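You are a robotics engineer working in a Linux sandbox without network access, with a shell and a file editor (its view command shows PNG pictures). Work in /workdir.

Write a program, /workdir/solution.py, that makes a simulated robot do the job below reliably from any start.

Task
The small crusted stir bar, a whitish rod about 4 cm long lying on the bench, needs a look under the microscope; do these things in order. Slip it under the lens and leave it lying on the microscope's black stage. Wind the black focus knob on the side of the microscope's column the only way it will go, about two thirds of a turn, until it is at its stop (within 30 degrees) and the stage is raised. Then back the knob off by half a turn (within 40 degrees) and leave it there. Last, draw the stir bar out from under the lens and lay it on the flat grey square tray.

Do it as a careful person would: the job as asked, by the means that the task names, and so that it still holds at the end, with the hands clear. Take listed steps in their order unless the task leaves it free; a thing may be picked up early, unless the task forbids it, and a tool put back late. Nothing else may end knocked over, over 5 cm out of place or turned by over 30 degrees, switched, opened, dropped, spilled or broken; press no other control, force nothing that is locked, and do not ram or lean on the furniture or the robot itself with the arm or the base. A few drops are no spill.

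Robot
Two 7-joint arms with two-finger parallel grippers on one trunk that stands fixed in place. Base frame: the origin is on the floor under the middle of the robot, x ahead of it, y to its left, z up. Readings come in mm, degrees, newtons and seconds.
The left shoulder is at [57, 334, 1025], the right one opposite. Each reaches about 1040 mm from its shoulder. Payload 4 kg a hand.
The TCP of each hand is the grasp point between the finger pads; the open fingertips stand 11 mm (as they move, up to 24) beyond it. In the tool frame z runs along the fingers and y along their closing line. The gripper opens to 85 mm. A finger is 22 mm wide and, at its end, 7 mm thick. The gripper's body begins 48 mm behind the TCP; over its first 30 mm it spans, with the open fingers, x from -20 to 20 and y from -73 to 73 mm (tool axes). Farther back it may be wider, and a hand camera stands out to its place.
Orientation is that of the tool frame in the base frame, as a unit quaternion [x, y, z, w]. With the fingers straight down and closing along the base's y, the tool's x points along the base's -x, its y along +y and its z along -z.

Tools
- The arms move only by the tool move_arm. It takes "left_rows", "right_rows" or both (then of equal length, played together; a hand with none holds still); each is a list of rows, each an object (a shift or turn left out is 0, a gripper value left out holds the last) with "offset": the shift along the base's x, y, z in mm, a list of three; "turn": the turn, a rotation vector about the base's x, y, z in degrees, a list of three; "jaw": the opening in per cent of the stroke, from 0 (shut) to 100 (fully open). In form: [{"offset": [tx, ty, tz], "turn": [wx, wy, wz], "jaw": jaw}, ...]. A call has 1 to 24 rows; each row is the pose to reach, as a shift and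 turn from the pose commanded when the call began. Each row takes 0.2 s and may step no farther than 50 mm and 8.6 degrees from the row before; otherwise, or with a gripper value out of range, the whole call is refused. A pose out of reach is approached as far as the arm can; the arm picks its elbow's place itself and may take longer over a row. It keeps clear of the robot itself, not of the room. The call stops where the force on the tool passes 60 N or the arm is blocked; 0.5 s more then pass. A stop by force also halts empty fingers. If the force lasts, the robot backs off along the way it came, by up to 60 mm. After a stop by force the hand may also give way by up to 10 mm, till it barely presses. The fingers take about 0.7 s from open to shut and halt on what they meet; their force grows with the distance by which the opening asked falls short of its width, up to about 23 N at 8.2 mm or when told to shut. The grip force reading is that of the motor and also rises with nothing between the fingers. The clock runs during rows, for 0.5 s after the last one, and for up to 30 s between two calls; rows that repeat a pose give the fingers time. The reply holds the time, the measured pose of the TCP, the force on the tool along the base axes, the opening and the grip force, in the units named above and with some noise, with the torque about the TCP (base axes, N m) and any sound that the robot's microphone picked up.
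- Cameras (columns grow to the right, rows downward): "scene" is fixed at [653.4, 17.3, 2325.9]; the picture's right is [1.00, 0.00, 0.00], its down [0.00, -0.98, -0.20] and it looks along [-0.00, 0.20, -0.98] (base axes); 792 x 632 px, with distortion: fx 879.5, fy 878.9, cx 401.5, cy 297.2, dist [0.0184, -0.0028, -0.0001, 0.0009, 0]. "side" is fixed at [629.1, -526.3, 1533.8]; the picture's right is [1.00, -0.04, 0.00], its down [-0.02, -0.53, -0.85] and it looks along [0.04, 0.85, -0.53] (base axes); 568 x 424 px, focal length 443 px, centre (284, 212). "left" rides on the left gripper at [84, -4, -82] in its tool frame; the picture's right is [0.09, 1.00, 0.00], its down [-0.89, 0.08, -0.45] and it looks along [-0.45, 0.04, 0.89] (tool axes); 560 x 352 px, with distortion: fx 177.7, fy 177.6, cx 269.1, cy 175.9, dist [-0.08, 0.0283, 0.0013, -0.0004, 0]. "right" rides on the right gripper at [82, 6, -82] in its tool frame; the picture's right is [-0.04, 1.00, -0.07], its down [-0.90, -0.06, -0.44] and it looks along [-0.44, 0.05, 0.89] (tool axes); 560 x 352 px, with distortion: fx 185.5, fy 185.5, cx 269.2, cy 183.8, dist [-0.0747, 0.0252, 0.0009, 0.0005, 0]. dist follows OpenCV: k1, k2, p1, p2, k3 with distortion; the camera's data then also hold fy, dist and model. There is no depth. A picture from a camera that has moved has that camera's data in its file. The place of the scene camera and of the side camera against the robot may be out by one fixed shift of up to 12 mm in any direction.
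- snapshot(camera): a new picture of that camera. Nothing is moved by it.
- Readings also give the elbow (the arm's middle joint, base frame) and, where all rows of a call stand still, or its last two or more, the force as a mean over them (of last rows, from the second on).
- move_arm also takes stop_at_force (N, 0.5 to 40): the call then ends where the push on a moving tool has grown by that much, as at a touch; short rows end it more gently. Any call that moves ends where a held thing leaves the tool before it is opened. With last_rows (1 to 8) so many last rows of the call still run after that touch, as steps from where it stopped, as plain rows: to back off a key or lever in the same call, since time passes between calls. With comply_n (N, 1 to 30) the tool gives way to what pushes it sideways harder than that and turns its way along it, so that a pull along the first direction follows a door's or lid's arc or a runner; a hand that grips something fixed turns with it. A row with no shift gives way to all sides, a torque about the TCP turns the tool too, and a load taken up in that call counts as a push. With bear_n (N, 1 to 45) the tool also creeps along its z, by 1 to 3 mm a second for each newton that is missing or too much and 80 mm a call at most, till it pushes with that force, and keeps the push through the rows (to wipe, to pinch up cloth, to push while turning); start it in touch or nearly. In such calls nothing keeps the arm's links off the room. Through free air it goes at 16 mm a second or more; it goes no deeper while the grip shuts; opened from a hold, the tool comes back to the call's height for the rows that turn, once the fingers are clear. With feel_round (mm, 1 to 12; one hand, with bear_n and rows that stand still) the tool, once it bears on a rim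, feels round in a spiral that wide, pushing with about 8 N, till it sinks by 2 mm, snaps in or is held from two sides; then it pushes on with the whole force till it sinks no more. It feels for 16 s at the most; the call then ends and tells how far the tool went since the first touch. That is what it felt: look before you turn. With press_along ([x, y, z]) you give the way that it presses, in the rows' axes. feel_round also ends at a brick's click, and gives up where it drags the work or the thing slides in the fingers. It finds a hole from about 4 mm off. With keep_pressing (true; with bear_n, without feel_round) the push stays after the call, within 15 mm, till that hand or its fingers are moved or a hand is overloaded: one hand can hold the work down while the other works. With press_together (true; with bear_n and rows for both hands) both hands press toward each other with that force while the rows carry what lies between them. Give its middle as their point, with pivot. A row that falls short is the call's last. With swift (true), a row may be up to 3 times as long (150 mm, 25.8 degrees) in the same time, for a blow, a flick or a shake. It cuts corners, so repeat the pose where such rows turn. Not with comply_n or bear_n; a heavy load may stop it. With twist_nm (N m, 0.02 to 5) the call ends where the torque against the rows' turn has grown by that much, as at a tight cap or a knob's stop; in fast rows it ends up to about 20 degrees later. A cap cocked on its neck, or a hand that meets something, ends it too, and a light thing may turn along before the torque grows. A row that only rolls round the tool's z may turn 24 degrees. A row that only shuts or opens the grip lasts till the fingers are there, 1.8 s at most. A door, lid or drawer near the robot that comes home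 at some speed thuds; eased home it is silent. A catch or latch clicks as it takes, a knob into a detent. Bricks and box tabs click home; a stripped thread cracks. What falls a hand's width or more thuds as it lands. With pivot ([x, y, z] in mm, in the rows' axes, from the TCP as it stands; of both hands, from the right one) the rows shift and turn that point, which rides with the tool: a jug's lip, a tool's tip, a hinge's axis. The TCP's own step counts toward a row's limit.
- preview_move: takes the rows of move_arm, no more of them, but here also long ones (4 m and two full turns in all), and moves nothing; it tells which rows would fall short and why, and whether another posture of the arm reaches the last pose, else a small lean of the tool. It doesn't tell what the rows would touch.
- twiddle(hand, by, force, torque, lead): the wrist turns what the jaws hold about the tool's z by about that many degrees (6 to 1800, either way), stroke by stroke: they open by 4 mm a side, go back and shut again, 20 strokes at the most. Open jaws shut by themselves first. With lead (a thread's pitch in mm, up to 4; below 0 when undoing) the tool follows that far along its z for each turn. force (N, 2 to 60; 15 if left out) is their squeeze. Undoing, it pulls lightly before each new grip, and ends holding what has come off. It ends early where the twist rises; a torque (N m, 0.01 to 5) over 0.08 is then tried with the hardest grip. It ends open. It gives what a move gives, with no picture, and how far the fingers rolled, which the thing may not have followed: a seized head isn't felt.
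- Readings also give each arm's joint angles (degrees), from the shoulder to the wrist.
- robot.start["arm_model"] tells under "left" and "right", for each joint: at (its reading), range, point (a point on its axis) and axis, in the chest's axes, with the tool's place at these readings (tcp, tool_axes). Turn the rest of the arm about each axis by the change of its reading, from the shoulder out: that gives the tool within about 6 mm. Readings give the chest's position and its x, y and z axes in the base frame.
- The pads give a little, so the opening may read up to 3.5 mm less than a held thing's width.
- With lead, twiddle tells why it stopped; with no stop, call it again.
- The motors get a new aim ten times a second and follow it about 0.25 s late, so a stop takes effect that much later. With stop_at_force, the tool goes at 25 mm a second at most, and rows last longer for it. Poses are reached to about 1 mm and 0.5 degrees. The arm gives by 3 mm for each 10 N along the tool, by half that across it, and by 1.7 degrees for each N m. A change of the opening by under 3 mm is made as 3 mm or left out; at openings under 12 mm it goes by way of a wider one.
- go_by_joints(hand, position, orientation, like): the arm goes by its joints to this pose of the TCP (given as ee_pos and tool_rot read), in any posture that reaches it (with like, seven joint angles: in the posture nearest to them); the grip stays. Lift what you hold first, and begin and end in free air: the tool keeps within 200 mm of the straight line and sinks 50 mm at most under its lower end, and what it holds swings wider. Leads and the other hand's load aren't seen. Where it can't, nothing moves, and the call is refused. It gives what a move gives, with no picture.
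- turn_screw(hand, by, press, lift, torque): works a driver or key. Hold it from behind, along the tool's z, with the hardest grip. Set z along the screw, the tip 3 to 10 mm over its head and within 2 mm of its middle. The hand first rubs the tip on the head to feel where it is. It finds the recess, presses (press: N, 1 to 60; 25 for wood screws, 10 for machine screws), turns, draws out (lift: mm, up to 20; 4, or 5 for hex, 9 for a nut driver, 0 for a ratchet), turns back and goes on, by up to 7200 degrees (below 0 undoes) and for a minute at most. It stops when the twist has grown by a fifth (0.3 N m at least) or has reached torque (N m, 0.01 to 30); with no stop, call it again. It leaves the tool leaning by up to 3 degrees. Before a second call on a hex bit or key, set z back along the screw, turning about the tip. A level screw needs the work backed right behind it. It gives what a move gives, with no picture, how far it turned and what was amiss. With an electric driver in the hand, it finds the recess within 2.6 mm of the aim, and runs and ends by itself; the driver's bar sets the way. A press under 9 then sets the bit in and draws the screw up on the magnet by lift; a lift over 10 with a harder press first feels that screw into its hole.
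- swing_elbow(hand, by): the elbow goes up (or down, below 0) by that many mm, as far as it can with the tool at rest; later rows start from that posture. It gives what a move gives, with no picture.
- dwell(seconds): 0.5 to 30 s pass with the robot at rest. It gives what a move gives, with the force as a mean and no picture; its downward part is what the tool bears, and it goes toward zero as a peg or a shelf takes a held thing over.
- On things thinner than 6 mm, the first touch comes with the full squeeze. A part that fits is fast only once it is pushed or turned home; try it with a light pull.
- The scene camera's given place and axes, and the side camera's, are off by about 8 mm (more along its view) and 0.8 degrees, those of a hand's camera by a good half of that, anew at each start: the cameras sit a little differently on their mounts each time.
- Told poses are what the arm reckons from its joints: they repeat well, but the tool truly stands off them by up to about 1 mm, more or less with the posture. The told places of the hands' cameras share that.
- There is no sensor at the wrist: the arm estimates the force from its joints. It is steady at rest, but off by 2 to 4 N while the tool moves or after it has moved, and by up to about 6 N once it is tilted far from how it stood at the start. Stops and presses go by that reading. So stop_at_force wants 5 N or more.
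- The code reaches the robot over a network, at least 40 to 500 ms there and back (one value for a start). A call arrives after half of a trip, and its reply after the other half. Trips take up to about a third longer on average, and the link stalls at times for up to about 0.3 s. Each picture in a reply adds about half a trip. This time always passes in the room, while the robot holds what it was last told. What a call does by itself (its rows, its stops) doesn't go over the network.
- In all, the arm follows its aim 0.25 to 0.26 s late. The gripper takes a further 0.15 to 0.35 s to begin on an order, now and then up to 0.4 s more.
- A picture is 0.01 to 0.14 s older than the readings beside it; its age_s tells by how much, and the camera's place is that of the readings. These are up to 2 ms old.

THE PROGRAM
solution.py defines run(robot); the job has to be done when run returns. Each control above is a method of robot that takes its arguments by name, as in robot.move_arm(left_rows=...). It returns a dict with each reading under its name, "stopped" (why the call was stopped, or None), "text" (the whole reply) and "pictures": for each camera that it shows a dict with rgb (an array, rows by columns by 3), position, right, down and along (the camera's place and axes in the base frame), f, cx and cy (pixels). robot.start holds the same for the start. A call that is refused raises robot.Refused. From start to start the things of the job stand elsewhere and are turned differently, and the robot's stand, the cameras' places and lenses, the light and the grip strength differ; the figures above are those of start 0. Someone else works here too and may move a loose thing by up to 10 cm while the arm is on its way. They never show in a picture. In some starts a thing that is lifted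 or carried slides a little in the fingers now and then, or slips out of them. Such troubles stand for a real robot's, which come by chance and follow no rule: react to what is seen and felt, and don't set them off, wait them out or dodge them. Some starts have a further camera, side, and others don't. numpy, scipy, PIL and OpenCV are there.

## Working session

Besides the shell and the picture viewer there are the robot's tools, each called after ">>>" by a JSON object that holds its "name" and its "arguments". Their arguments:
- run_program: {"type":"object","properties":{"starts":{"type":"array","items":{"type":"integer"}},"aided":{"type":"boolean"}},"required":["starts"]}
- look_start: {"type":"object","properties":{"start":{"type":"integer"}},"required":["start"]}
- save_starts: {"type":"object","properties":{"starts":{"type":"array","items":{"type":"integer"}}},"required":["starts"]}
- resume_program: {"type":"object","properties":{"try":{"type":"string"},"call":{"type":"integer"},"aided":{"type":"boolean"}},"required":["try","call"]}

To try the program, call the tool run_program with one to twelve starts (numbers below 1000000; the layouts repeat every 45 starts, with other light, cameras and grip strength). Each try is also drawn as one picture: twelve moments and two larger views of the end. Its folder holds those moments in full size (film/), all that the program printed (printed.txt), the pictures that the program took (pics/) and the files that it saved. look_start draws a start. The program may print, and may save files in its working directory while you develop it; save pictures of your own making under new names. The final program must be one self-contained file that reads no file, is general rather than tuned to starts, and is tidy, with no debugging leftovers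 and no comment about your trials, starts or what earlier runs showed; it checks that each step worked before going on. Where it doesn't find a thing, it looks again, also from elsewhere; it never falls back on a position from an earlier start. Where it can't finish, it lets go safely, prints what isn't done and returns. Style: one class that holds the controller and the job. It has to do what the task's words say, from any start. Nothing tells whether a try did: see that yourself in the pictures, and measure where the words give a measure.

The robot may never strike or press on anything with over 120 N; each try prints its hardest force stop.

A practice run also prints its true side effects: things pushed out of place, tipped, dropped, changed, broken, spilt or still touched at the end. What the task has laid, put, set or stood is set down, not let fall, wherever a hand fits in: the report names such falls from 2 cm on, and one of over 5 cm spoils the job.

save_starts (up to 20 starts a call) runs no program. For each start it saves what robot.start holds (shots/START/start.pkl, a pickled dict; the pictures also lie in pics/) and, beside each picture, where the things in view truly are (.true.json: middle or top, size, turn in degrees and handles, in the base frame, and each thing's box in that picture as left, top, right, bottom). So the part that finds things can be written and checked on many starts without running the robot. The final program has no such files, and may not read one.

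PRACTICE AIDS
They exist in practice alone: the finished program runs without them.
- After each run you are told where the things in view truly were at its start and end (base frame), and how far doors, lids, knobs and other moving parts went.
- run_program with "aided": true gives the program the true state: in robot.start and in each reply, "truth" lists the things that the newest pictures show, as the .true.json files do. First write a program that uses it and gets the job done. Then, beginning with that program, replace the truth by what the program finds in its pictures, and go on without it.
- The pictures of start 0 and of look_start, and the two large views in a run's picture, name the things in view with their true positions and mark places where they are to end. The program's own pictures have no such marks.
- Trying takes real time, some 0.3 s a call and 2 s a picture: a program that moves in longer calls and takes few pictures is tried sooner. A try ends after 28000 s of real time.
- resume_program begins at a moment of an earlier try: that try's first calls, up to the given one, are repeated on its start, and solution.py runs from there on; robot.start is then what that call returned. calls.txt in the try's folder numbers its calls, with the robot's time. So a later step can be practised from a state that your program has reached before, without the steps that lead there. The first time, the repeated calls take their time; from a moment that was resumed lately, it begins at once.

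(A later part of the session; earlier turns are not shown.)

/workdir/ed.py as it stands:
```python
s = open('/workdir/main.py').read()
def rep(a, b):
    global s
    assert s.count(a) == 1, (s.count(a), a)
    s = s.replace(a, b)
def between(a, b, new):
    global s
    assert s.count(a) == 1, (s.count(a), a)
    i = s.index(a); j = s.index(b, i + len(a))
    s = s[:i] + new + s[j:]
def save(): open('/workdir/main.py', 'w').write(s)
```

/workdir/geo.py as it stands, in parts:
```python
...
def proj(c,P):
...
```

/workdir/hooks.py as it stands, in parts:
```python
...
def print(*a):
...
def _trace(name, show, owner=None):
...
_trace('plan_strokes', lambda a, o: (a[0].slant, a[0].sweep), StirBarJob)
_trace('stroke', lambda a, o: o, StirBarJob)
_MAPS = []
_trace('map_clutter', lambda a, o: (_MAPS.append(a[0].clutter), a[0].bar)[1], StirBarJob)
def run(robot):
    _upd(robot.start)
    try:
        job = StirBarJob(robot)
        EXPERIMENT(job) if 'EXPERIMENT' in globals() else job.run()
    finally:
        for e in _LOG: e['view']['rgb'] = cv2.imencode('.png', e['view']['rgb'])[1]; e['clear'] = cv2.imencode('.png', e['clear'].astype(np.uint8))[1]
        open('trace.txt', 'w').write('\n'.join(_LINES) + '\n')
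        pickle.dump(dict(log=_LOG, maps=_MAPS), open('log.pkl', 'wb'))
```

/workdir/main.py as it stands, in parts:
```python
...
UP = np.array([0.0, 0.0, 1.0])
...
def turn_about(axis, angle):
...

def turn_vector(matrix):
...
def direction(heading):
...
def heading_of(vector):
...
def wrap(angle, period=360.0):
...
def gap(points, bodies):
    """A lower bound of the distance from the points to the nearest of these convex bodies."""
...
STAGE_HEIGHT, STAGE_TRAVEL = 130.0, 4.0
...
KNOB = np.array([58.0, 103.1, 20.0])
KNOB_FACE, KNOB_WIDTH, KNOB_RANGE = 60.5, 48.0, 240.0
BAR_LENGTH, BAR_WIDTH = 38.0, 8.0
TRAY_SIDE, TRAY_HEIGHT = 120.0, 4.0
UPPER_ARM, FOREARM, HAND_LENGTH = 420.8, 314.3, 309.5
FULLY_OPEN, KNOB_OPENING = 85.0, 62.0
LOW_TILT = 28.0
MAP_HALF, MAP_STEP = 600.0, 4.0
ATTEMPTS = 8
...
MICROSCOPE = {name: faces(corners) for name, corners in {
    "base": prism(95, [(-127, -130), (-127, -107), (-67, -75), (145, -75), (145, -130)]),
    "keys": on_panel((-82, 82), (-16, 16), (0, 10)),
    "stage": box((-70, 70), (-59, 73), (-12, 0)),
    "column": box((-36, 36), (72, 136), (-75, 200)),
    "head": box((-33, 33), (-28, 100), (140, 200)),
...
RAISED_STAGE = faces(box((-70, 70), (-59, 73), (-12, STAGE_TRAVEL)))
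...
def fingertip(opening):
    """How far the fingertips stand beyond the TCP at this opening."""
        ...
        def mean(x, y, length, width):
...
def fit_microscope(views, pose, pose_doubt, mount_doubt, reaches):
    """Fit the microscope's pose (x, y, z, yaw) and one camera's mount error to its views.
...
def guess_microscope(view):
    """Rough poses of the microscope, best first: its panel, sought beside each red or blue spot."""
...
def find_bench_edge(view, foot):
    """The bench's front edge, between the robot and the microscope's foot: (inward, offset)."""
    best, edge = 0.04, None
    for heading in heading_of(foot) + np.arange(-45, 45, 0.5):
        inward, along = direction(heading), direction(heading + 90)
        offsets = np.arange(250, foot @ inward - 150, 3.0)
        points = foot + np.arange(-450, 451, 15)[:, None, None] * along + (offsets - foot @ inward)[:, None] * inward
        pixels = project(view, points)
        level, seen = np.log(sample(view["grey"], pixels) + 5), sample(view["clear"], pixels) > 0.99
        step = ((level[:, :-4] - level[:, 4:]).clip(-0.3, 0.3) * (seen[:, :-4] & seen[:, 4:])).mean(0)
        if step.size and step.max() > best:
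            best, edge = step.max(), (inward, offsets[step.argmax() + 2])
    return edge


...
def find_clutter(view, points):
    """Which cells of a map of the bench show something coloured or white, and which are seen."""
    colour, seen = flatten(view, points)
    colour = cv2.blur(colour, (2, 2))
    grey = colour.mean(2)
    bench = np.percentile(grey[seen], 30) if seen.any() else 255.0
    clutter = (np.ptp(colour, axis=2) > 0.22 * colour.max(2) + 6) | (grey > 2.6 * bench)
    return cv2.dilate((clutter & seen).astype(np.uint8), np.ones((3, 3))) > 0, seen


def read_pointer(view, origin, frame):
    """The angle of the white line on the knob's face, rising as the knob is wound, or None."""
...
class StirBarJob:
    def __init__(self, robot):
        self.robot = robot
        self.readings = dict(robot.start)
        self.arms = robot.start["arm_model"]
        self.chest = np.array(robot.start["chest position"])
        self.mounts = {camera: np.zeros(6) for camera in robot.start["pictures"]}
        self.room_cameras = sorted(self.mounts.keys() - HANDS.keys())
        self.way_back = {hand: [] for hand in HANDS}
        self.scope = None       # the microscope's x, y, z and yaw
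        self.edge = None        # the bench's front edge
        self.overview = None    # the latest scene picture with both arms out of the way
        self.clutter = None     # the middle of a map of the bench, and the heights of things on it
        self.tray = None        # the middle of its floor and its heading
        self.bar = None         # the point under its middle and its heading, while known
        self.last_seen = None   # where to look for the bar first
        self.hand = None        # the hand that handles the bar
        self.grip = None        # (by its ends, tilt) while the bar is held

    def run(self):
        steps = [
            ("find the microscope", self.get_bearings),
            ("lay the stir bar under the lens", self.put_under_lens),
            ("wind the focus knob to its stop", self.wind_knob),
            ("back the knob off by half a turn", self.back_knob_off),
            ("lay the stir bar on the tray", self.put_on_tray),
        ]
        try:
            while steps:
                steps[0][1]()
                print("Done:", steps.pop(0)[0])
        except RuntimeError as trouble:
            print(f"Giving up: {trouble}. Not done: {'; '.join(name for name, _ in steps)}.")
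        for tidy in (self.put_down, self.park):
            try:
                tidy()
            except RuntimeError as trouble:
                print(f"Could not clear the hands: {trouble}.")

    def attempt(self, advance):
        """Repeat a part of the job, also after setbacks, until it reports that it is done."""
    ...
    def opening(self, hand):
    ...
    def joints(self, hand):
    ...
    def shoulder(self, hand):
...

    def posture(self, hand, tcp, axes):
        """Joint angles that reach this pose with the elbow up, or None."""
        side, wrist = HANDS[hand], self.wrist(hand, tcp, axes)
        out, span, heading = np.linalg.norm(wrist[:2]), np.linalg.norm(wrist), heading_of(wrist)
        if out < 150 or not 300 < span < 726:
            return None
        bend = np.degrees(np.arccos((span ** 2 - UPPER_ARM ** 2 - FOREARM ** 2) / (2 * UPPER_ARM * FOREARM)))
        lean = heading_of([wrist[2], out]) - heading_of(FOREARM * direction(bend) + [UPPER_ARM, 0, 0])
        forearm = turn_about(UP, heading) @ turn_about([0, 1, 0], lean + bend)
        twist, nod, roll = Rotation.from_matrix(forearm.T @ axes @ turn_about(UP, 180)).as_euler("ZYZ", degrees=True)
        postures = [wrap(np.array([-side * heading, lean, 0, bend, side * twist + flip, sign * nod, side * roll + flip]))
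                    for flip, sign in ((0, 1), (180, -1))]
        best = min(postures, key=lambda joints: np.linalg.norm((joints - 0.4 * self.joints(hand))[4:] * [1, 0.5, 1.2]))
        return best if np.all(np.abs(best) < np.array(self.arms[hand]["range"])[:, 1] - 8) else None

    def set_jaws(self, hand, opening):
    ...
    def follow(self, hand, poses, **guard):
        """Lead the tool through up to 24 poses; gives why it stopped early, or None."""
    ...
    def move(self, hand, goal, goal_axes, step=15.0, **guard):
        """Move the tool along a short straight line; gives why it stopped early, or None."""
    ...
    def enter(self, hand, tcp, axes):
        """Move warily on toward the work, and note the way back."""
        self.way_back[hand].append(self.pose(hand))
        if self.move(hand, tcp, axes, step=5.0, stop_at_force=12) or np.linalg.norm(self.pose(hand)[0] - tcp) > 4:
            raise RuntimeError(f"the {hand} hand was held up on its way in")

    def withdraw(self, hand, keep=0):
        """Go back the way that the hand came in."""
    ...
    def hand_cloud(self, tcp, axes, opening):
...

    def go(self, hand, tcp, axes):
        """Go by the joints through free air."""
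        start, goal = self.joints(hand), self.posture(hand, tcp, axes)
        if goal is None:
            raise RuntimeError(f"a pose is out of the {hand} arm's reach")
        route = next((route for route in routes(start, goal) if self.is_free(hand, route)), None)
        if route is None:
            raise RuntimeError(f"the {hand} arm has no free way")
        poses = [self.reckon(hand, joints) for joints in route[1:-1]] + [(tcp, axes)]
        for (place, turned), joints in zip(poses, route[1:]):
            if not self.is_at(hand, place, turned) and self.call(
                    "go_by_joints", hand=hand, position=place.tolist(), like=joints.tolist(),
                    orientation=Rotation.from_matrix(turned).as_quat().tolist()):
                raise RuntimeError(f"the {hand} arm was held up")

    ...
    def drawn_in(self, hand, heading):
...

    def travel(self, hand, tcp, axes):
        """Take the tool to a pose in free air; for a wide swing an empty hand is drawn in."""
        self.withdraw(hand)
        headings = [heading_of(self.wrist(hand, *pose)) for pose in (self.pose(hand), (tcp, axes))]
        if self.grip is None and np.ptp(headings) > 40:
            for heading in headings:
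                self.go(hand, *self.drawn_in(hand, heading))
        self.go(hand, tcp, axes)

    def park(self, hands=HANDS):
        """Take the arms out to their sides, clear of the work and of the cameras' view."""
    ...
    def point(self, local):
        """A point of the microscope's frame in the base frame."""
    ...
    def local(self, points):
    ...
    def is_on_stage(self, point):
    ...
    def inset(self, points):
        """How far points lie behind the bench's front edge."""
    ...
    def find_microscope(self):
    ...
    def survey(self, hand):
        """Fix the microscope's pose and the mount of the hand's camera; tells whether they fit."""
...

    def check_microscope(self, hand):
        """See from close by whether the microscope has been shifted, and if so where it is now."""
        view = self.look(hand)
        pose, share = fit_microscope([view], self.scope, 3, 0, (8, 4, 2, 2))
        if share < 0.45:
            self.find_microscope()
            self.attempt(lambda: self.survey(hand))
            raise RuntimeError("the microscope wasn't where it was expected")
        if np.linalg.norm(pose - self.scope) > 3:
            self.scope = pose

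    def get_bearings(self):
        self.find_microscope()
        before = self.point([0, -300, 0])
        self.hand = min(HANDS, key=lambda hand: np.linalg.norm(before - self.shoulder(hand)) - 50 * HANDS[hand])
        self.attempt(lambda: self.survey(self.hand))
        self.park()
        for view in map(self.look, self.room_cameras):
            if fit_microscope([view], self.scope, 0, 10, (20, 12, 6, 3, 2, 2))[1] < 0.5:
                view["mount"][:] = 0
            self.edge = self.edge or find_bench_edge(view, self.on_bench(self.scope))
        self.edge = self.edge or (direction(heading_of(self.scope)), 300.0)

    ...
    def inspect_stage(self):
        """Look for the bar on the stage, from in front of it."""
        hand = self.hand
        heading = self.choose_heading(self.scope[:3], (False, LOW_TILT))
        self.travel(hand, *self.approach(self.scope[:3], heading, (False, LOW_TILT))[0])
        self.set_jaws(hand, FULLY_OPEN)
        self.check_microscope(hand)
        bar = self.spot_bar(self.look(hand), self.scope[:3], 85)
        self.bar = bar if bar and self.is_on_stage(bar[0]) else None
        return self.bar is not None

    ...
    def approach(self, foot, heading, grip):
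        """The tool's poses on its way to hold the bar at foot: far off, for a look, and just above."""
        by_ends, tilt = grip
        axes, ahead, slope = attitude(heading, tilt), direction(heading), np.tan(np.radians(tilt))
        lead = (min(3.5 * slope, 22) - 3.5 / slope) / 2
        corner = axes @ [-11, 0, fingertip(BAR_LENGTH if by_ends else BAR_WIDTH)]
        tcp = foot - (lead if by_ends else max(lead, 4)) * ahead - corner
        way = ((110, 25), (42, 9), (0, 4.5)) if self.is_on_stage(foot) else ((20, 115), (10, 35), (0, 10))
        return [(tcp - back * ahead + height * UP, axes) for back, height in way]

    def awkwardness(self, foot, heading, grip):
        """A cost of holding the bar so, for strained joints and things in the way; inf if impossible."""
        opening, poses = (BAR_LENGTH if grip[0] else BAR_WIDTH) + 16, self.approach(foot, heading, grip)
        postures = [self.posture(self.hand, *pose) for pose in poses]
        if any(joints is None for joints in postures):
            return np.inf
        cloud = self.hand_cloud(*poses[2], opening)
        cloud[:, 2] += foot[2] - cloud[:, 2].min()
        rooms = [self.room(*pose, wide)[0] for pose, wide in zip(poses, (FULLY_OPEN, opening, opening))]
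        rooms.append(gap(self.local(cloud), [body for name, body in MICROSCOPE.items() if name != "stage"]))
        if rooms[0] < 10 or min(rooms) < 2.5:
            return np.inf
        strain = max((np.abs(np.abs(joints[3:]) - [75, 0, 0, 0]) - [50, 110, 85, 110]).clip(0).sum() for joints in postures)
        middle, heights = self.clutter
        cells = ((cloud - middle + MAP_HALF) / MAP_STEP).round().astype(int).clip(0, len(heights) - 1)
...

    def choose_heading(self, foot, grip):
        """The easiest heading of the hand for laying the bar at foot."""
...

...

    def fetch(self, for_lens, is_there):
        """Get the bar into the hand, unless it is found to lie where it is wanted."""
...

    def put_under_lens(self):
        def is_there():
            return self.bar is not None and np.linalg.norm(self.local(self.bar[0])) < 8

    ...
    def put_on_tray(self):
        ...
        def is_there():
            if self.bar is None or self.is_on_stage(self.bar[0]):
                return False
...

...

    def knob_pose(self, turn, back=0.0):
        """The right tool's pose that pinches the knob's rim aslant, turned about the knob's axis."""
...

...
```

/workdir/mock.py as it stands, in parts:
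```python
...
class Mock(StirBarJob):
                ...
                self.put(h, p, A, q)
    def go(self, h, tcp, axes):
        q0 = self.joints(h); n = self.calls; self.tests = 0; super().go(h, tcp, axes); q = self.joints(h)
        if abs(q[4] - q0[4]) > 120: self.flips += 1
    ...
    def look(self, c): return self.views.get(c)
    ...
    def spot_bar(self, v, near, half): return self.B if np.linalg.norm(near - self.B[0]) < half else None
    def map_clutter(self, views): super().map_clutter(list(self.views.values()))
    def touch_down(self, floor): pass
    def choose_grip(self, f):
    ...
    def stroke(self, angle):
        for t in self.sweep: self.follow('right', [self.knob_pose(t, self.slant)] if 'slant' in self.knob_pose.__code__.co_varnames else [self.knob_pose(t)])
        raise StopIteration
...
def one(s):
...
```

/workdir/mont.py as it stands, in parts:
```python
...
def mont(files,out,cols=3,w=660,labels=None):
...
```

```bash
cd /workdir && grep -h -A1 "look.*check_microscope" runs/008*/trace.txt runs/009*/trace.txt | grep -v '^--' | paste - - | sed 's/  */ /g' | cut -c1-170 | head -20; cat > t6.py <<'EOF'
from mock import *
for s in range(60):
    j=Mock(s); foot=j.T[:3]
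    out=[]
    for c,v in j.views.items():
        e=find_bench_edge(v,foot-130*UP)
        out.append(None if e is None else (round(wrap(heading_of(e[0])-j.T[3]-90)),round(foot@e[0]-e[1])))
    print(s,out,end=' | ')
EOF
python3 t6.py
```

```text
 look 17 left put_under_lens/check_microscope	 fit_microscope 1 [ 889.1 195.3 971.5 -106.4] share 0.70 mount [-0.1 1.1 -1.8 -0.4 -0. -0.1] (0.0s)
 look 23 right wind_knob/reach_knob/check_microscope	 fit_microscope 1 [ 887.4 191.6 970.7 -106.6] share 0.75 mount [-1.9 1.5 -1.2 0.1 0. 0.1] (0.1s)
 look 53 left put_on_tray/find_bar/inspect_stage/check_microscope	 fit_microscope 1 [ 888.7 195.3 972.1 -106.3] share 0.83 mount [-0.1 1.1 -1.8 -0.4 -0. -0.1] (0.0s)
 look 19 left put_under_lens/check_microscope	 fit_microscope 1 [ 892.7 22.2 973.2 -114.9] share 0.74 mount [ 1.2 5.5 3.7 -0.3 -0. 0.2] (0.1s)
 look 15 right put_under_lens/check_microscope	 fit_microscope 1 [ 709.5 -623.4 975.6 -157.8] share 0.85 mount [-0.5 1.6 -2.1 -0.3 0.1 -0.6] (0.0s)
0 [(22, 434), (22, 432)] | 1 [(22, 429), (21, 436)] | 2 [(22, 437), (21, 437)] | 3 [(21, 437), (22, 441)] | 4 [(21, 434), (21, 434)] | 5 [(21, 437), (21, 434)] | 6 [(22, 437), (23, 435)] | 7 [(22, 438), (21, 432)] | 8 [(-1, 161), (23, 448)] | 9 [(22, 438), (22, 435)] | 10 [(21, 437), (21, 434)] | 11 [(22, 435), (21, 434)] | 12 [(21, 436), (21, 433)] | 13 [(22, 437), (22, 437)] | 14 [(21, 437), (22, 435)] | 15 [(22, 438), (21, 437)] | 16 [(22, 432), (19, 427)] | 17 [(22, 432), (22, 435)] | 18 [(22, 437), (21, 436)] | 19 [(21, 436), (21, 436)] | 20 [(20, 439), (22, 430)] | 21 [(22, 439), (22, 436)] | 22 [(22, 437), (22, 434)] | 23 [(22, 436), (22, 436)] | 24 [(22, 436), (22, 433)] | 25 [(22, 431), (21, 436)] | 26 [(22, 435), (21, 435)] | 27 [(21, 441), (22, 437)] | 28 [(22, 439), (21, 435)]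 | 29 [(22, 437), (22, 443)] | 30 [(21, 435), (23, 429)] | 31 [(22, 430), (21, 435)] | 32 [(21, 436), (22, 431)] | 33 [(22, 438), (22, 434)] | 34 [(22, 434), (22, 425)] | 35 [(22, 438), (22, 441)] | 36 [(22, 436), (21, 439)] | 37 [(22, 429), (21, 436)] | 38 [(22, 434), (22, 446)] | 39 [(21, 434), (22, 436)] | 40 [(24, 442), (22, 434)] | 41 [(22, 434), (22, 437)] | 42 [(22, 432), (22, 433)] | 43 [(22, 437), (22, 434)] | 44 [(22, 431), (22, 437)] | 45 [(22, 437), (22, 434)] | 46 [(23, 434), (22, 435)] | 47 [(22, 437), (21, 434)] | 48 [(22, 432), (22, 447)] | 49 [(21, 437), (21, 434)] | 50 [(21, 443), (21, 434)] | 51 [(22, 443), (22, 434)] | 52 [(21, 439), (23, 434)] | 53 [(20, 441), (22, 435)] | 54 [(22, 438), (22, 435)] | 55 [(21, 439), (21, 434)] | 56 [(22, 438), (21, 434)] | 57 [(22, 438), (23, 437)] | 58 [(21, 436), (22, 435)] | 59 [(22, 440), (26, 704)] | 
```

```bash
cd /workdir && python3 - <<'EOF'
from ed import *
rep("offsets = np.arange(250, foot @ inward - 150, 3.0)", "offsets = foot @ inward - np.arange(600, 300, -3.0)")
rep("if step.size and step.max() > best:", "if step.max() > best:")
rep('''    return cv2.dilate((clutter & seen).astype(np.uint8), np.ones((3, 3))) > 0, seen
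''', '''    bare = cv2.erode((~clutter | ~seen).astype(np.uint8), np.ones((3, 3))) & seen
    _, patches, stats, _ = cv2.connectedComponentsWithStats(bare, connectivity=4)
    return seen & ((bare == 0) | (stats[patches, 4] < (130 / MAP_STEP) ** 2)), seen
''')
rep('"""Which cells of a map of the bench show something coloured or white, and which are seen."""', '"""Which cells of a map of the bench lie within something coloured or white, and which are seen."""')
# wrist family
rep('''    def posture(self, hand, tcp, axes):
        """Joint angles that reach this pose with the elbow up, or None."""''', '''    def posture(self, hand, tcp, axes, nods=(1, -1)):
        """Joint angles that reach this pose with the elbow up and the wrist bent one of these ways, or None."""''')
between("        postures = [wrap(np.array([-side * heading", "        best = min(postures", '''        postures = [wrap(np.array([-side * heading, lean, 0, bend, side * twist, way * nod, side * roll])
                         + (way < 0) * np.array([0, 0, 0, 0, 180, 0, 180])) for way in nods]
''')
rep("def go(self, hand, tcp, axes):", "def go(self, hand, tcp, axes, nods=(1, -1)):")
rep("start, goal = self.joints(hand), self.posture(hand, tcp, axes)", "start, goal = self.joints(hand), self.posture(hand, tcp, axes, nods)")
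rep("def travel(self, hand, tcp, axes):", "def travel(self, hand, tcp, axes, nods=(1, -1)):")
rep('''                self.go(hand, *self.drawn_in(hand, heading))
        self.go(hand, tcp, axes)''', '''                self.go(hand, *self.drawn_in(hand, heading))
        self.go(hand, tcp, axes, nods)''')
rep('''        self.grip = None        # (by its ends, tilt) while the bar is held
''', '''        self.grip = None        # (by its ends, tilt) while the bar is held
        self.taken_from = None  # where the held bar lay, and the hand's heading there
        self.laid = False       # whether the bar was set down since it was last taken up
        self.mishaps = []       # the tool's poses where it met something unforeseen
        self.slant = None       # how far the fingers lean off the knob's axis
        self.sweep = None       # between which angles the hand can turn about that axis
        self.turn = None        # the hand's present angle about that axis
        self.pointer = None     # the angle of the knob's pointer before it was wound
        self.wound = 0.0        # how far the knob has turned
        self.stalls = 0         # strokes in a row that didn't turn it
''')
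rep('''            raise RuntimeError(f"the {hand} hand was held up on its way in")''', '''            self.mishaps.append(self.pose(hand))
            raise RuntimeError(f"the {hand} hand was held up on its way in")''')
rep('''        for tidy in (self.put_down, self.park):
            try:
                tidy()
''', '''        for tidy in (self.put_down, self.park):
            try:
                self.attempt(lambda: tidy() or True)
''')
between("    def check_microscope(self", "    def get_bearings", '''    def check_microscope(self, hand):
        """See from close by whether the microscope has been shifted, and if so survey it anew."""
        view = self.look(hand)
        pose, share = fit_microscope([view], self.scope, 3, 0, (8, 4, 2, 2))
        rivals = [fit_microscope([view], guess, 60, 0, (10, 5, 3, 2, 2)) for guess in guess_microscope(view)]
        poses = [pose] + [other for other, other_share in rivals if other_share > share + 0.15]
        if share < 0.35 or np.linalg.norm(np.subtract(poses, self.scope), axis=1).max() > 8:
            self.find_microscope()
            self.attempt(lambda: self.survey(hand))
            raise RuntimeError("the microscope wasn't where it was expected")

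''')
between("        strain = max((np.abs(np.abs(joints[3:])", "    def choose_heading", '''        strain = (np.abs(np.abs(postures)[:, 3:] - [75, 0, 0, 0]) - [50, 110, 85, 110]).clip(0).sum(1).max()
        cost = strain / 8 + 5 * sum(np.linalg.norm(tcp - foot) < 120 and axes[:, 2] @ poses[2][1][:, 2] > 0.96
                                    for tcp, axes in self.mishaps)
        if self.is_on_stage(foot):
            return cost
        middle, heights = self.clutter
        cells = ((cloud - middle + MAP_HALF) / MAP_STEP).round().astype(int).clip(0, len(heights) - 1)
        hits = np.sum(cloud[:, 2] < middle[2] + heights[cells[:, 1], cells[:, 0]])
        return cost + 3 * np.sqrt(hits) + max(12 - min(rooms), 0) / 3

''')
between("    def touch_down(self", "    def fetch(self", '''    def touch_down(self, floor, ease):
        """Lower the hand until it feels the surface at about this height, and ease off."""
        hand = self.hand
        self.way_back[hand].append(self.pose(hand))
        for _ in range(3):
            tcp, axes = self.pose(hand)
            height = self.hand_cloud(tcp, axes, self.opening(hand))[:, 2].min() - floor
            felt = self.move(hand, tcp - (height + 10) * UP, axes, step=0.8, stop_at_force=6)
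            if felt and height - (tcp - self.pose(hand)[0])[2] < 6:
                self.move(hand, self.pose(hand)[0] + ease * UP, axes)
                return
        self.mishaps.append(self.pose(hand))
        raise RuntimeError("the fingers felt no surface where it should be")

    def pick(self, for_lens):
        """Take the bar up from where it lies."""
        hand, (heading, grip) = self.hand, self.choose_grip(for_lens)
        (foot, along), width = self.bar, BAR_LENGTH if grip[0] else BAR_WIDTH
        self.bar, self.last_seen, poses = None, foot, self.approach(foot, heading, grip)
        self.travel(hand, *poses[0])
        self.set_jaws(hand, width + PLAY)
        self.enter(hand, *poses[1])
        seen = self.spot_bar(self.look(hand), foot, 45)
        if seen is None or np.linalg.norm(seen[0] - foot) > 9 or abs(wrap(seen[1] - along, 180)) > 12:
            raise RuntimeError("the stir bar isn't where it was")
        self.taken_from = seen[0], heading + wrap(seen[1] - along, 180)
        self.enter(hand, *self.approach(*self.taken_from, grip)[2])
        lengthening = fingertip(width) - fingertip(width + PLAY)
        self.touch_down(foot[2], 0.8 + lengthening * np.sin(np.radians(grip[1])))
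        self.set_jaws(hand, 0)
        if abs(self.opening(hand) - width) > 3.5:
            self.mishaps.append(self.pose(hand))
            self.set_jaws(hand, max(self.opening(hand), width) + PLAY)
            raise RuntimeError("the fingers missed the stir bar")
        self.grip, self.laid = grip, False
        if not self.is_on_stage(foot):
            del self.way_back[hand][1:]
        self.withdraw(hand)

    def lay(self, foot, heading):
        """Set the held bar down at foot, let go, and see where it lies."""
        hand, poses = self.hand, self.approach(foot, heading, self.grip)
        self.enter(hand, *poses[1])
        self.enter(hand, *poses[2])
        self.touch_down(foot[2], 0.6)
        self.grip, self.last_seen, self.laid = None, foot, True
        self.set_jaws(hand, self.opening(hand) + PLAY + 2)
        self.withdraw(hand, keep=1)
        self.bar = self.spot_bar(self.look(hand), foot, 45)
        self.withdraw(hand)

    def carry(self, foot):
        """Bring the held bar to the start of its way down to foot; gives the hand's heading."""
        heading = self.choose_heading(foot, self.grip)
        self.travel(self.hand, *self.approach(foot, heading, self.grip)[0])
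        return heading

    def put_down(self):
        """Lay the bar, if held, before the microscope where a low hand can take it, or else where it was."""
        if self.grip is None:
            return
        options = [(12.0, *self.taken_from)]
        for x, y, aside in itertools.product(range(-260, 141, 40), range(-350, -189, 40), (-25, 0, 25)):
            foot = self.point([x, y, -STAGE_HEIGHT])
            along = heading_of(foot - self.shoulder(self.hand)) + aside
            if self.inset(foot) > 70 and np.linalg.norm(foot - self.tray[0]) > TRAY_SIDE:
                cost = self.awkwardness(foot, along, LOW_GRIP) + np.hypot(x + 100, y + 230) / 100 + abs(aside) / 50
                options += [(cost + self.awkwardness(foot, heading, self.grip), foot, heading)
                            for heading in ((along - 90, along + 90) if self.grip[0] else (along,))]
        _, foot, heading = min(options, key=lambda option: option[0])
        self.travel(self.hand, *self.approach(foot, heading, self.grip)[0])
        self.lay(foot, heading)

''')
rep("FULLY_OPEN, KNOB_OPENING = 85.0, 62.0\nLOW_TILT = 28.0\n", "FULLY_OPEN, KNOB_OPENING, PLAY = 85.0, 62.0, 16.0\nLOW_TILT = 28.0\nLOW_GRIP = (False, LOW_TILT)\n")
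import ed
ed.s = ed.s.replace("(False, LOW_TILT)", "LOW_GRIP").replace("LOW_GRIP = LOW_GRIP", "LOW_GRIP = (False, LOW_TILT)")
rep("((20, 115), (10, 35), (0, 10))", "((0, 115), (10, 35), (0, 10))")
rep("return self.bar is not None and np.linalg.norm(self.local(self.bar[0])) < 8", "return self.laid and self.bar is not None and np.linalg.norm(self.local(self.bar[0])) < 8")
rep("if self.bar is None or self.is_on_stage(self.bar[0]):", "if not self.laid or self.bar is None or self.is_on_stage(self.bar[0]):")
between("    def knob_pose(self", "\n\ndef run(robot)", '''    def knob_pose(self, slant, turn, back=0.0):
        """The right tool's pose that pinches the knob's rim aslant, turned about the knob's axis."""
        c, s, _ = direction(slant)
        axes = turn_about(UP, self.scope[3]) @ turn_about([-1, 0, 0], turn) @ [[s, 0, -c], [c, 0, s], [0, -1, 0]]
        return self.point(KNOB) - axes @ [-6, 0, fingertip(KNOB_WIDTH) - 6 + back], axes

    def plan_strokes(self):
        """Choose the slant at which the hand can turn farthest about the knob's axis."""
        bodies = [body for name, body in MICROSCOPE.items() if name not in ("knob", "stem")] + [RAISED_STAGE]

        def fits(slant, turn):
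            pose = self.knob_pose(slant, turn)
            return self.posture("right", *pose, nods=[1]) is not None and all(
                gap(self.local(self.hand_cloud(*pose, opening)), bodies) > 3 for opening in (KNOB_WIDTH, KNOB_OPENING))

        options = []
        for slant in range(16, 61, 3):
            runs = itertools.groupby(range(-16, 50, 4), functools.partial(fits, slant))
            sweeps = [list(turns) for good, turns in runs if good]
            options += [(np.ptp(turns) - slant / 2, slant, turns[0], turns[-1]) for turns in sweeps if len(turns) > 3]
        if not options:
            raise RuntimeError("the focus knob is out of reach")
        _, self.slant, *self.sweep = max(options)

    def reach_knob(self):
        """Bring the open right hand round the knob."""
        self.park(["left"])
        if not self.survey("right"):
            raise RuntimeError("the right hand doesn't see the microscope well")
        self.plan_strokes()
        turn = np.mean(self.sweep)
        self.travel("right", *self.knob_pose(self.slant, turn, 130), nods=[1])
        self.set_jaws("right", KNOB_OPENING)
        self.check_microscope("right")
        self.enter("right", *self.knob_pose(self.slant, turn, 30))
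        self.enter("right", *self.knob_pose(self.slant, turn))
        self.turn = turn

    def leave_knob(self):
        self.turn = None
        self.set_jaws("right", KNOB_OPENING)
        self.withdraw("right")

    def read_knob(self, turned):
        """How far the knob is wound after the hand has turned it so; its pointer, if seen, has the last word."""
        self.wound += turned
        angle = read_pointer(self.look("right"), self.scope[:3], turn_about(UP, self.scope[3]))
        if angle is not None:
            if self.pointer is None:
                self.pointer = angle - self.wound
            error = wrap(angle - self.pointer - self.wound)
            self.wound += error if abs(error) < 60 else 0.0
        return self.wound

    def stroke(self, angle):
        """Pinch the knob, turn it by up to this angle, let go, and see whether it followed."""
        low, high = self.sweep
        angle = np.clip(angle, low - high, high - low)
        begin, axis = (low + high - angle) / 2, -direction(self.scope[3])
        turns = np.linspace(self.turn, begin, int(abs(begin - self.turn) / 5) + 2)
        if self.follow("right", [self.knob_pose(self.slant, turn) for turn in turns[1:]]):
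            raise RuntimeError("the right hand was held up at the knob")
        before = self.read_knob(0.0)
        self.set_jaws("right", 0)
        if abs(self.opening("right") - KNOB_WIDTH) > 6:
            raise RuntimeError("the fingers missed the knob")
        (tcp, axes), knob = self.pose("right"), self.point(KNOB)
        turns = [turn_about(axis, part) for part in np.linspace(0, angle, int(abs(angle) / 3) + 3)[1:]]
        self.follow("right", [(knob + turn @ (tcp - knob), turn @ axes) for turn in turns], twist_nm=0.7)
        turned = turn_vector(self.pose("right")[1] @ axes.T) @ axis
        self.turn = begin + turned
        self.set_jaws("right", KNOB_OPENING)
        self.stalls = self.stalls + 1 if (self.read_knob(turned) - before) / angle < 0.3 else 0

    def work_knob(self, next_angle):
        """Turn the knob stroke by stroke for as long as next_angle asks for one."""
        def advance():
            try:
                if self.turn is None:
                    self.reach_knob()
                for _ in range(40):
                    angle = next_angle()
                    if angle is None:
                        return True
                    self.stroke(angle)
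                    if self.stalls == 2:
                        break
                raise RuntimeError("the knob doesn't follow the hand")
            except RuntimeError:
                self.leave_knob()
                raise

        self.stalls = 0
        self.attempt(advance)

    def wind_knob(self):
        def next_angle(way):
            to_go = KNOB_RANGE - way * self.wound
            is_at_stop = self.stalls >= (1 if to_go < 12 else 3) or to_go < -60
            return None if is_at_stop else way * max(to_go - 6, 14)

        for way in (1, -1):
            self.work_knob(functools.partial(next_angle, way))
            if way * self.wound > 40:
                return
        raise RuntimeError("the focus knob won't turn")

    def back_knob_off(self):
        goal = self.wound - 180 * np.sign(self.wound)
        self.work_knob(lambda: goal - self.wound if abs(goal - self.wound) > 8 else None)
        self.leave_knob()
''')
save()
EOF
python3 - <<'EOF'
s=open('/workdir/mock.py').read()
s=s.replace("def go(self, h, tcp, axes):","def go(self, h, tcp, axes, *a):").replace("super().go(h, tcp, axes)","super().go(h, tcp, axes, *a)")
s=s.replace("[self.knob_pose(t, self.slant)] if 'slant' in self.knob_pose.__code__.co_varnames else [self.knob_pose(t)]","[self.knob_pose(self.slant, t)]")
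open('/workdir/mock.py','w').write(s)
s=open('/workdir/hooks.py').read()
s=s.replace("_trace('stroke', lambda a, o: o, StirBarJob)","_trace('stroke', lambda a, o: 'asked %.0f wound %.0f stalls %d' % (a[1], a[0].wound, a[0].stalls), StirBarJob)")
open('/workdir/hooks.py','w').write(s)
EOF
python3 t6.py | tr '|' '\n' | grep -v -E "^ ?[0-9]+ \[\((19|2[0-4]), 4[2-4][0-9]\), \((19|2[0-4]), 4[2-4][0-9]\)\]"; export OMP_NUM_THREADS=1 OPENBLAS_NUM_THREADS=1; time python3 mock.py 2>&1 | sed 's/knob 16 \[-16, 28\] q\[[^]]*\]/K/; s/(0)//g' | cut -c1-230
```

```text
 8 [(71, 540), (22, 444)] 
 40 [(25, 441), (22, 435)] 
 48 [(22, 432), (23, 450)] 
 
multiprocessing.pool.RemoteTraceback: 
"""
Traceback (most recent call last):
  File "/workdir/mock.py", line 79, in one
    t0 = time.process_time(); j = trial(s)
                                  ~~~~~^^^
  File "/workdir/mock.py", line 75, in trial
    try: j.run()
         ~~~~~^^
  File "/workdir/main.py", line 512, in run
    steps[0][1]()
    ~~~~~~~~~~~^^
  File "/workdir/main.py", line 1035, in put_under_lens
    self.attempt(advance)
    ~~~~~~~~~~~~^^^^^^^^^
  File "/workdir/main.py", line 526, in attempt
    if advance():
       ~~~~~~~^^
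  File "/workdir/main.py", line 1028, in advance
    if self.fetch(True, is_there) and self.grip[1] == LOW_TILT:
       ~~~~~~~~~~^^^^^^^^^^^^^^^^
  File "/workdir/main.py", line 1020, in fetch
    self.pick(for_lens)
    ~~~~~~~~~^^^^^^^^^^
  File "/workdir/main.py", line 969, in pick
    self.touch_down(foot[2], 0.8 + lengthening * np.sin(np.radians(grip[1])))
    ~~~~~~~~~~~~~~~^^^^^^^^^^^^^^^^^^^^^^^^^^^^^^^^^^^^^^^^^^^^^^^^^^^^^^^^^^
TypeError: Mock.touch_down() takes 2 positional arguments but 3 were given
"""

The above exception was the direct cause of the following exception:

Traceback (most recent call last):
  File "/workdir/mock.py", line 85, in <module>
    for r in Pool().imap(one, [int(a) for a in sys.argv[1:]] or range(45)): print(r[:260])
             ~~~~~~~~~~~^^^^^^^^^^^^^^^^^^^^^^^^^^^^^^^^^^^^^^^^^^^^^^^^^^
TypeError: Mock.touch_down() takes 2 positional arguments but 3 were given
real	0m1.881s
user	0m3.138s
sys	0m0.127s
```

```bash
cd /workdir && sed -i 's/def touch_down(self, floor): pass/def touch_down(self, floor, ease): pass\n    def check_microscope(self, h): pass/' mock.py && python3 -c "
from mont import mont
import glob
ss=[8,53,40]
mont([glob.glob(f'shots/{s}/pics/*scene.png')[0] for s in ss],'my/v.png',3,600,ss)"
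```

```text
(no output)
```

View /workdir/my/v.png

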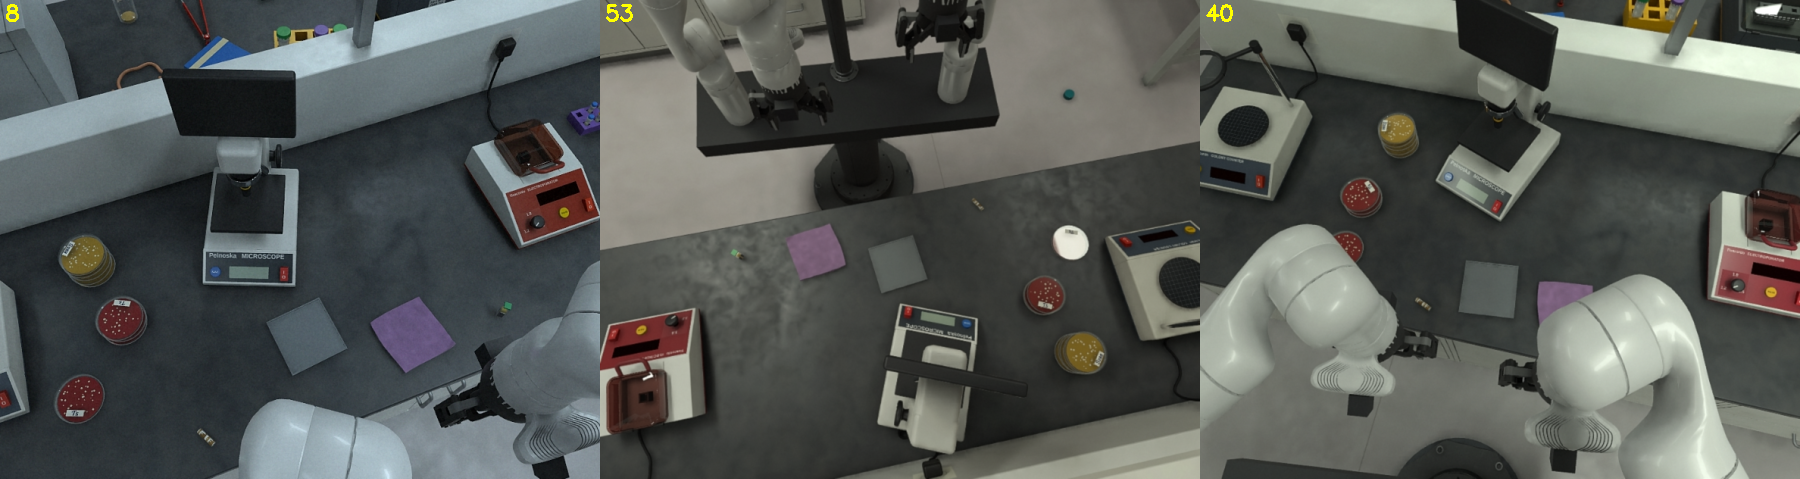

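```bash
cd /workdir && sed -i 's/best, edge = 0.04, None/best, edge = 0.08, None/' main.py && python3 t6.py | tr '|' '\n' | grep -v -E "^ ?[0-9]+ \[\((19|2[0-5]), 4[2-5][0-9]\), \((19|2[0-5]), 4[2-5][0-9]\)\]" | tr '\n' ' '; export OMP_NUM_THREADS=1 OPENBLAS_NUM_THREADS=1; python3 mock.py 2>&1 | sed 's/knob 16 \[-16, 2.\] q\[[^]]*\]/K/; s/(0)//g; s/lay\[0, 0\]/L/; s/ [0-9]*s$//' | cut -c1-230
```

```text
 8 [None, (22, 444)]   16 [(21, 432), None]   40 [None, (22, 435)]    0 l n54 f1 [155.  79. 107.] S28(1) L det16 knob 40 [-16, 12] q[-140.   25.   54.] S28 lay[94, -299]
1 l n61 f0 [106.  87. 118.] S75 lay[-100, -190] S28 det2 L K S28 lay[86, -319]
2 l n60 f1 [163.  87. 161.] S28(1) det5 L K S28 lay[122, -237]
3 l n57 f0 [120.  77. 117.] S28 L K S28 lay[167, -282]
4 l n52 f1 [155.  77. 109.] S28 L det14 knob 40 [-12, 12] q[-137.   23.   49.] S28 lay[95, -287]
5 l n60 f0 [122.  78. 118.] S28 L K S28 lay[126, -240]
6 r n51 f1 [116.  89. 108.] S28(1) L K S28 lay[179, -257](1)
7 r n54 f0 [124.  93. 113.] S60(1) lay[-100, -230] S28 det2 L K S28 lay[94, -224]
8 l n63 f0 [111.  86. 111.] S75 lay[-100, -190] S28 det2 L K S28 lay[120, -224]
9 l n57 f1 [142.  80. 105.] S28 L det4 knob 34 [-16, 16] q[-126.   30.   40.] S28 lay[158, -333]
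10 l n60 f0 [110.  77. 114.] S75 lay[-100, -230] S28 det2 L K S28 lay[117, -203]
11 l n59 f1 [139.  84. 105.] S75 lay[-100, -190] S28 det2 L det4 knob 31 [-16, 20] q[-123.   31.   35.] S28 lay[150, -330]
12 l n54 f2 [148.  77. 145.] S28 L det4 knob 25 [-16, 20] q[-114.   36.   27.] S28 lay[155, -324]
13 r n57 f1 [118.  92. 109.] S28 det4 L K S28 lay[101, -223]
14 l n53 f1 [139.  77. 126.] S28(1) L det4 knob 31 [-16, 16] q[-120.   30.   34.] S28 lay[81, -300]
15 l n63 f0 [119.  78. 114.] S60 lay[-100, -230] S28 det2 L K S28 lay[123, -237]
16 l n64 f0 [119.  89. 111.] S89(1) lay[-100, -230] S28 det2 L K S28 lay[131, -239]
17 l n63 f3 [135.  79. 133.] S28(1) L knob 25 [-16, 20] q[-110.   42.   25.] S28 lay[100, -204]
18 l n64 f0 [114.  79. 108.] S60 lay[-100, -230] S28 det2 L K S28 lay[160, -321]
19 l n64 f0 [115.  80. 112.] S28(1) det2 det4 L K S28 lay[57, -317]
20 l n63 f0 [114.  88. 111.] S89 lay[-100, -230] S28 det2 L K S28 lay[55, -310]
21 l n57 f1 [133.  80. 103.] S28 L det4 knob 31 [-16, 20] q[-118.   34.   32.] S28 lay[151, -309]
22 l n62 f0 [109.  77. 117.] S75 lay[-100, -230] S28 det2 L K S28 lay[141, -316]
23 l n63 f0 [118.  78. 110.] S75 lay[-100, -230] S28 det2 L K S28 lay[157, -312]
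24 l n62 f1 [119.  82. 115.] S28(1) L K S28 lay[151, -318]
25 l n66 f1 [122.  89. 111.] S28(2) L knob 19 [-16, 24] q[-106.   48.   20.] S28 lay[55, -324]
26 l n60 f0 [148.  88. 145.] S60 det2 lay[-100, -230] S28 det2 L K S28 lay[167, -260]
27 l n59 f0 [108.  77. 114.] S75 lay[-100, -230] S28 det2 L knob 19 [-16, 24] q[-101.   54.   15.] S28 lay[115, -256]
28 l n64 f1 [118.  79. 111.] S28 L K S28 lay[156, -332]
29 l n63 f0 [118.  84. 113.] S75 lay[-100, -190] S28 det2 L K S28 lay[148, -303]
30 l n62 f0 [111.  93. 110.] S75(1) lay[-100, -230] S28 det2 L K S28 lay[54, -316]
31 l n60 f1 [156.  77. 154.] S28 L knob 19 [-16, 24] q[-102.   49.   15.] S28 lay[161, -354]
32 l n63 f0 [122.  79. 108.] S28 L K S28 lay[77, -302]
33 r n55 f0 [124.  90. 107.] S89 lay[-60, -230](1) S28 det2 L K S28 lay[90, -293]
34 l n60 f0 [112.  77. 113.] S28 L K S28 lay[165, -266]
35 l n60 f1 [120.  85. 118.] S28(1) det4 L K S28 lay[80, -306]
36 l n61 f0 [110.  82. 113.] S75 lay[-100, -190] S28 det2 L K S28 lay[97, -214]
37 l n65 f1 [117.  82. 112.] S28(1) det5 L knob 19 [-16, 24] q[-104.   46.   18.] S28 lay[148, -322]
38 l n67 f0 [117.  78. 109.] S75 lay[-100, -230] S28 det2 L K S28 lay[96, -297]
39 l n61 f0 [116.  79. 114.] S28 L knob 19 [-16, 24] q[-105.   45.   19.] S28 lay[104, -199]
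40 l n63 f0 [119.  77. 113.] S75 lay[-100, -230] S28 det2 L K S28 lay[165, -270]
41 l n53 f1 [151.  77.  92.] S28 L det4 knob 37 [-12, 16] q[-130.   23.   41.] S28 lay[54, -310]
42 l n61 f2 [136.  77. 107.] S28(1) L det4 knob 28 [-16, 20] q[-120.   33.   33.] S28 lay[158, -332]
43 l n59 f0 [115.  77. 112.] S28 L knob 19 [-16, 24] q[-107.   47.   22.] S28 lay[112, -196]
44 l n57 f2 [161.  77. 159.] S28(1) L knob 37 [-16, 16] q[-119.   36.   34.] S28 lay[104, -227]
```

```bash
cd /workdir && cat main.py hooks.py > solution.py
```

```text
(no output)
```

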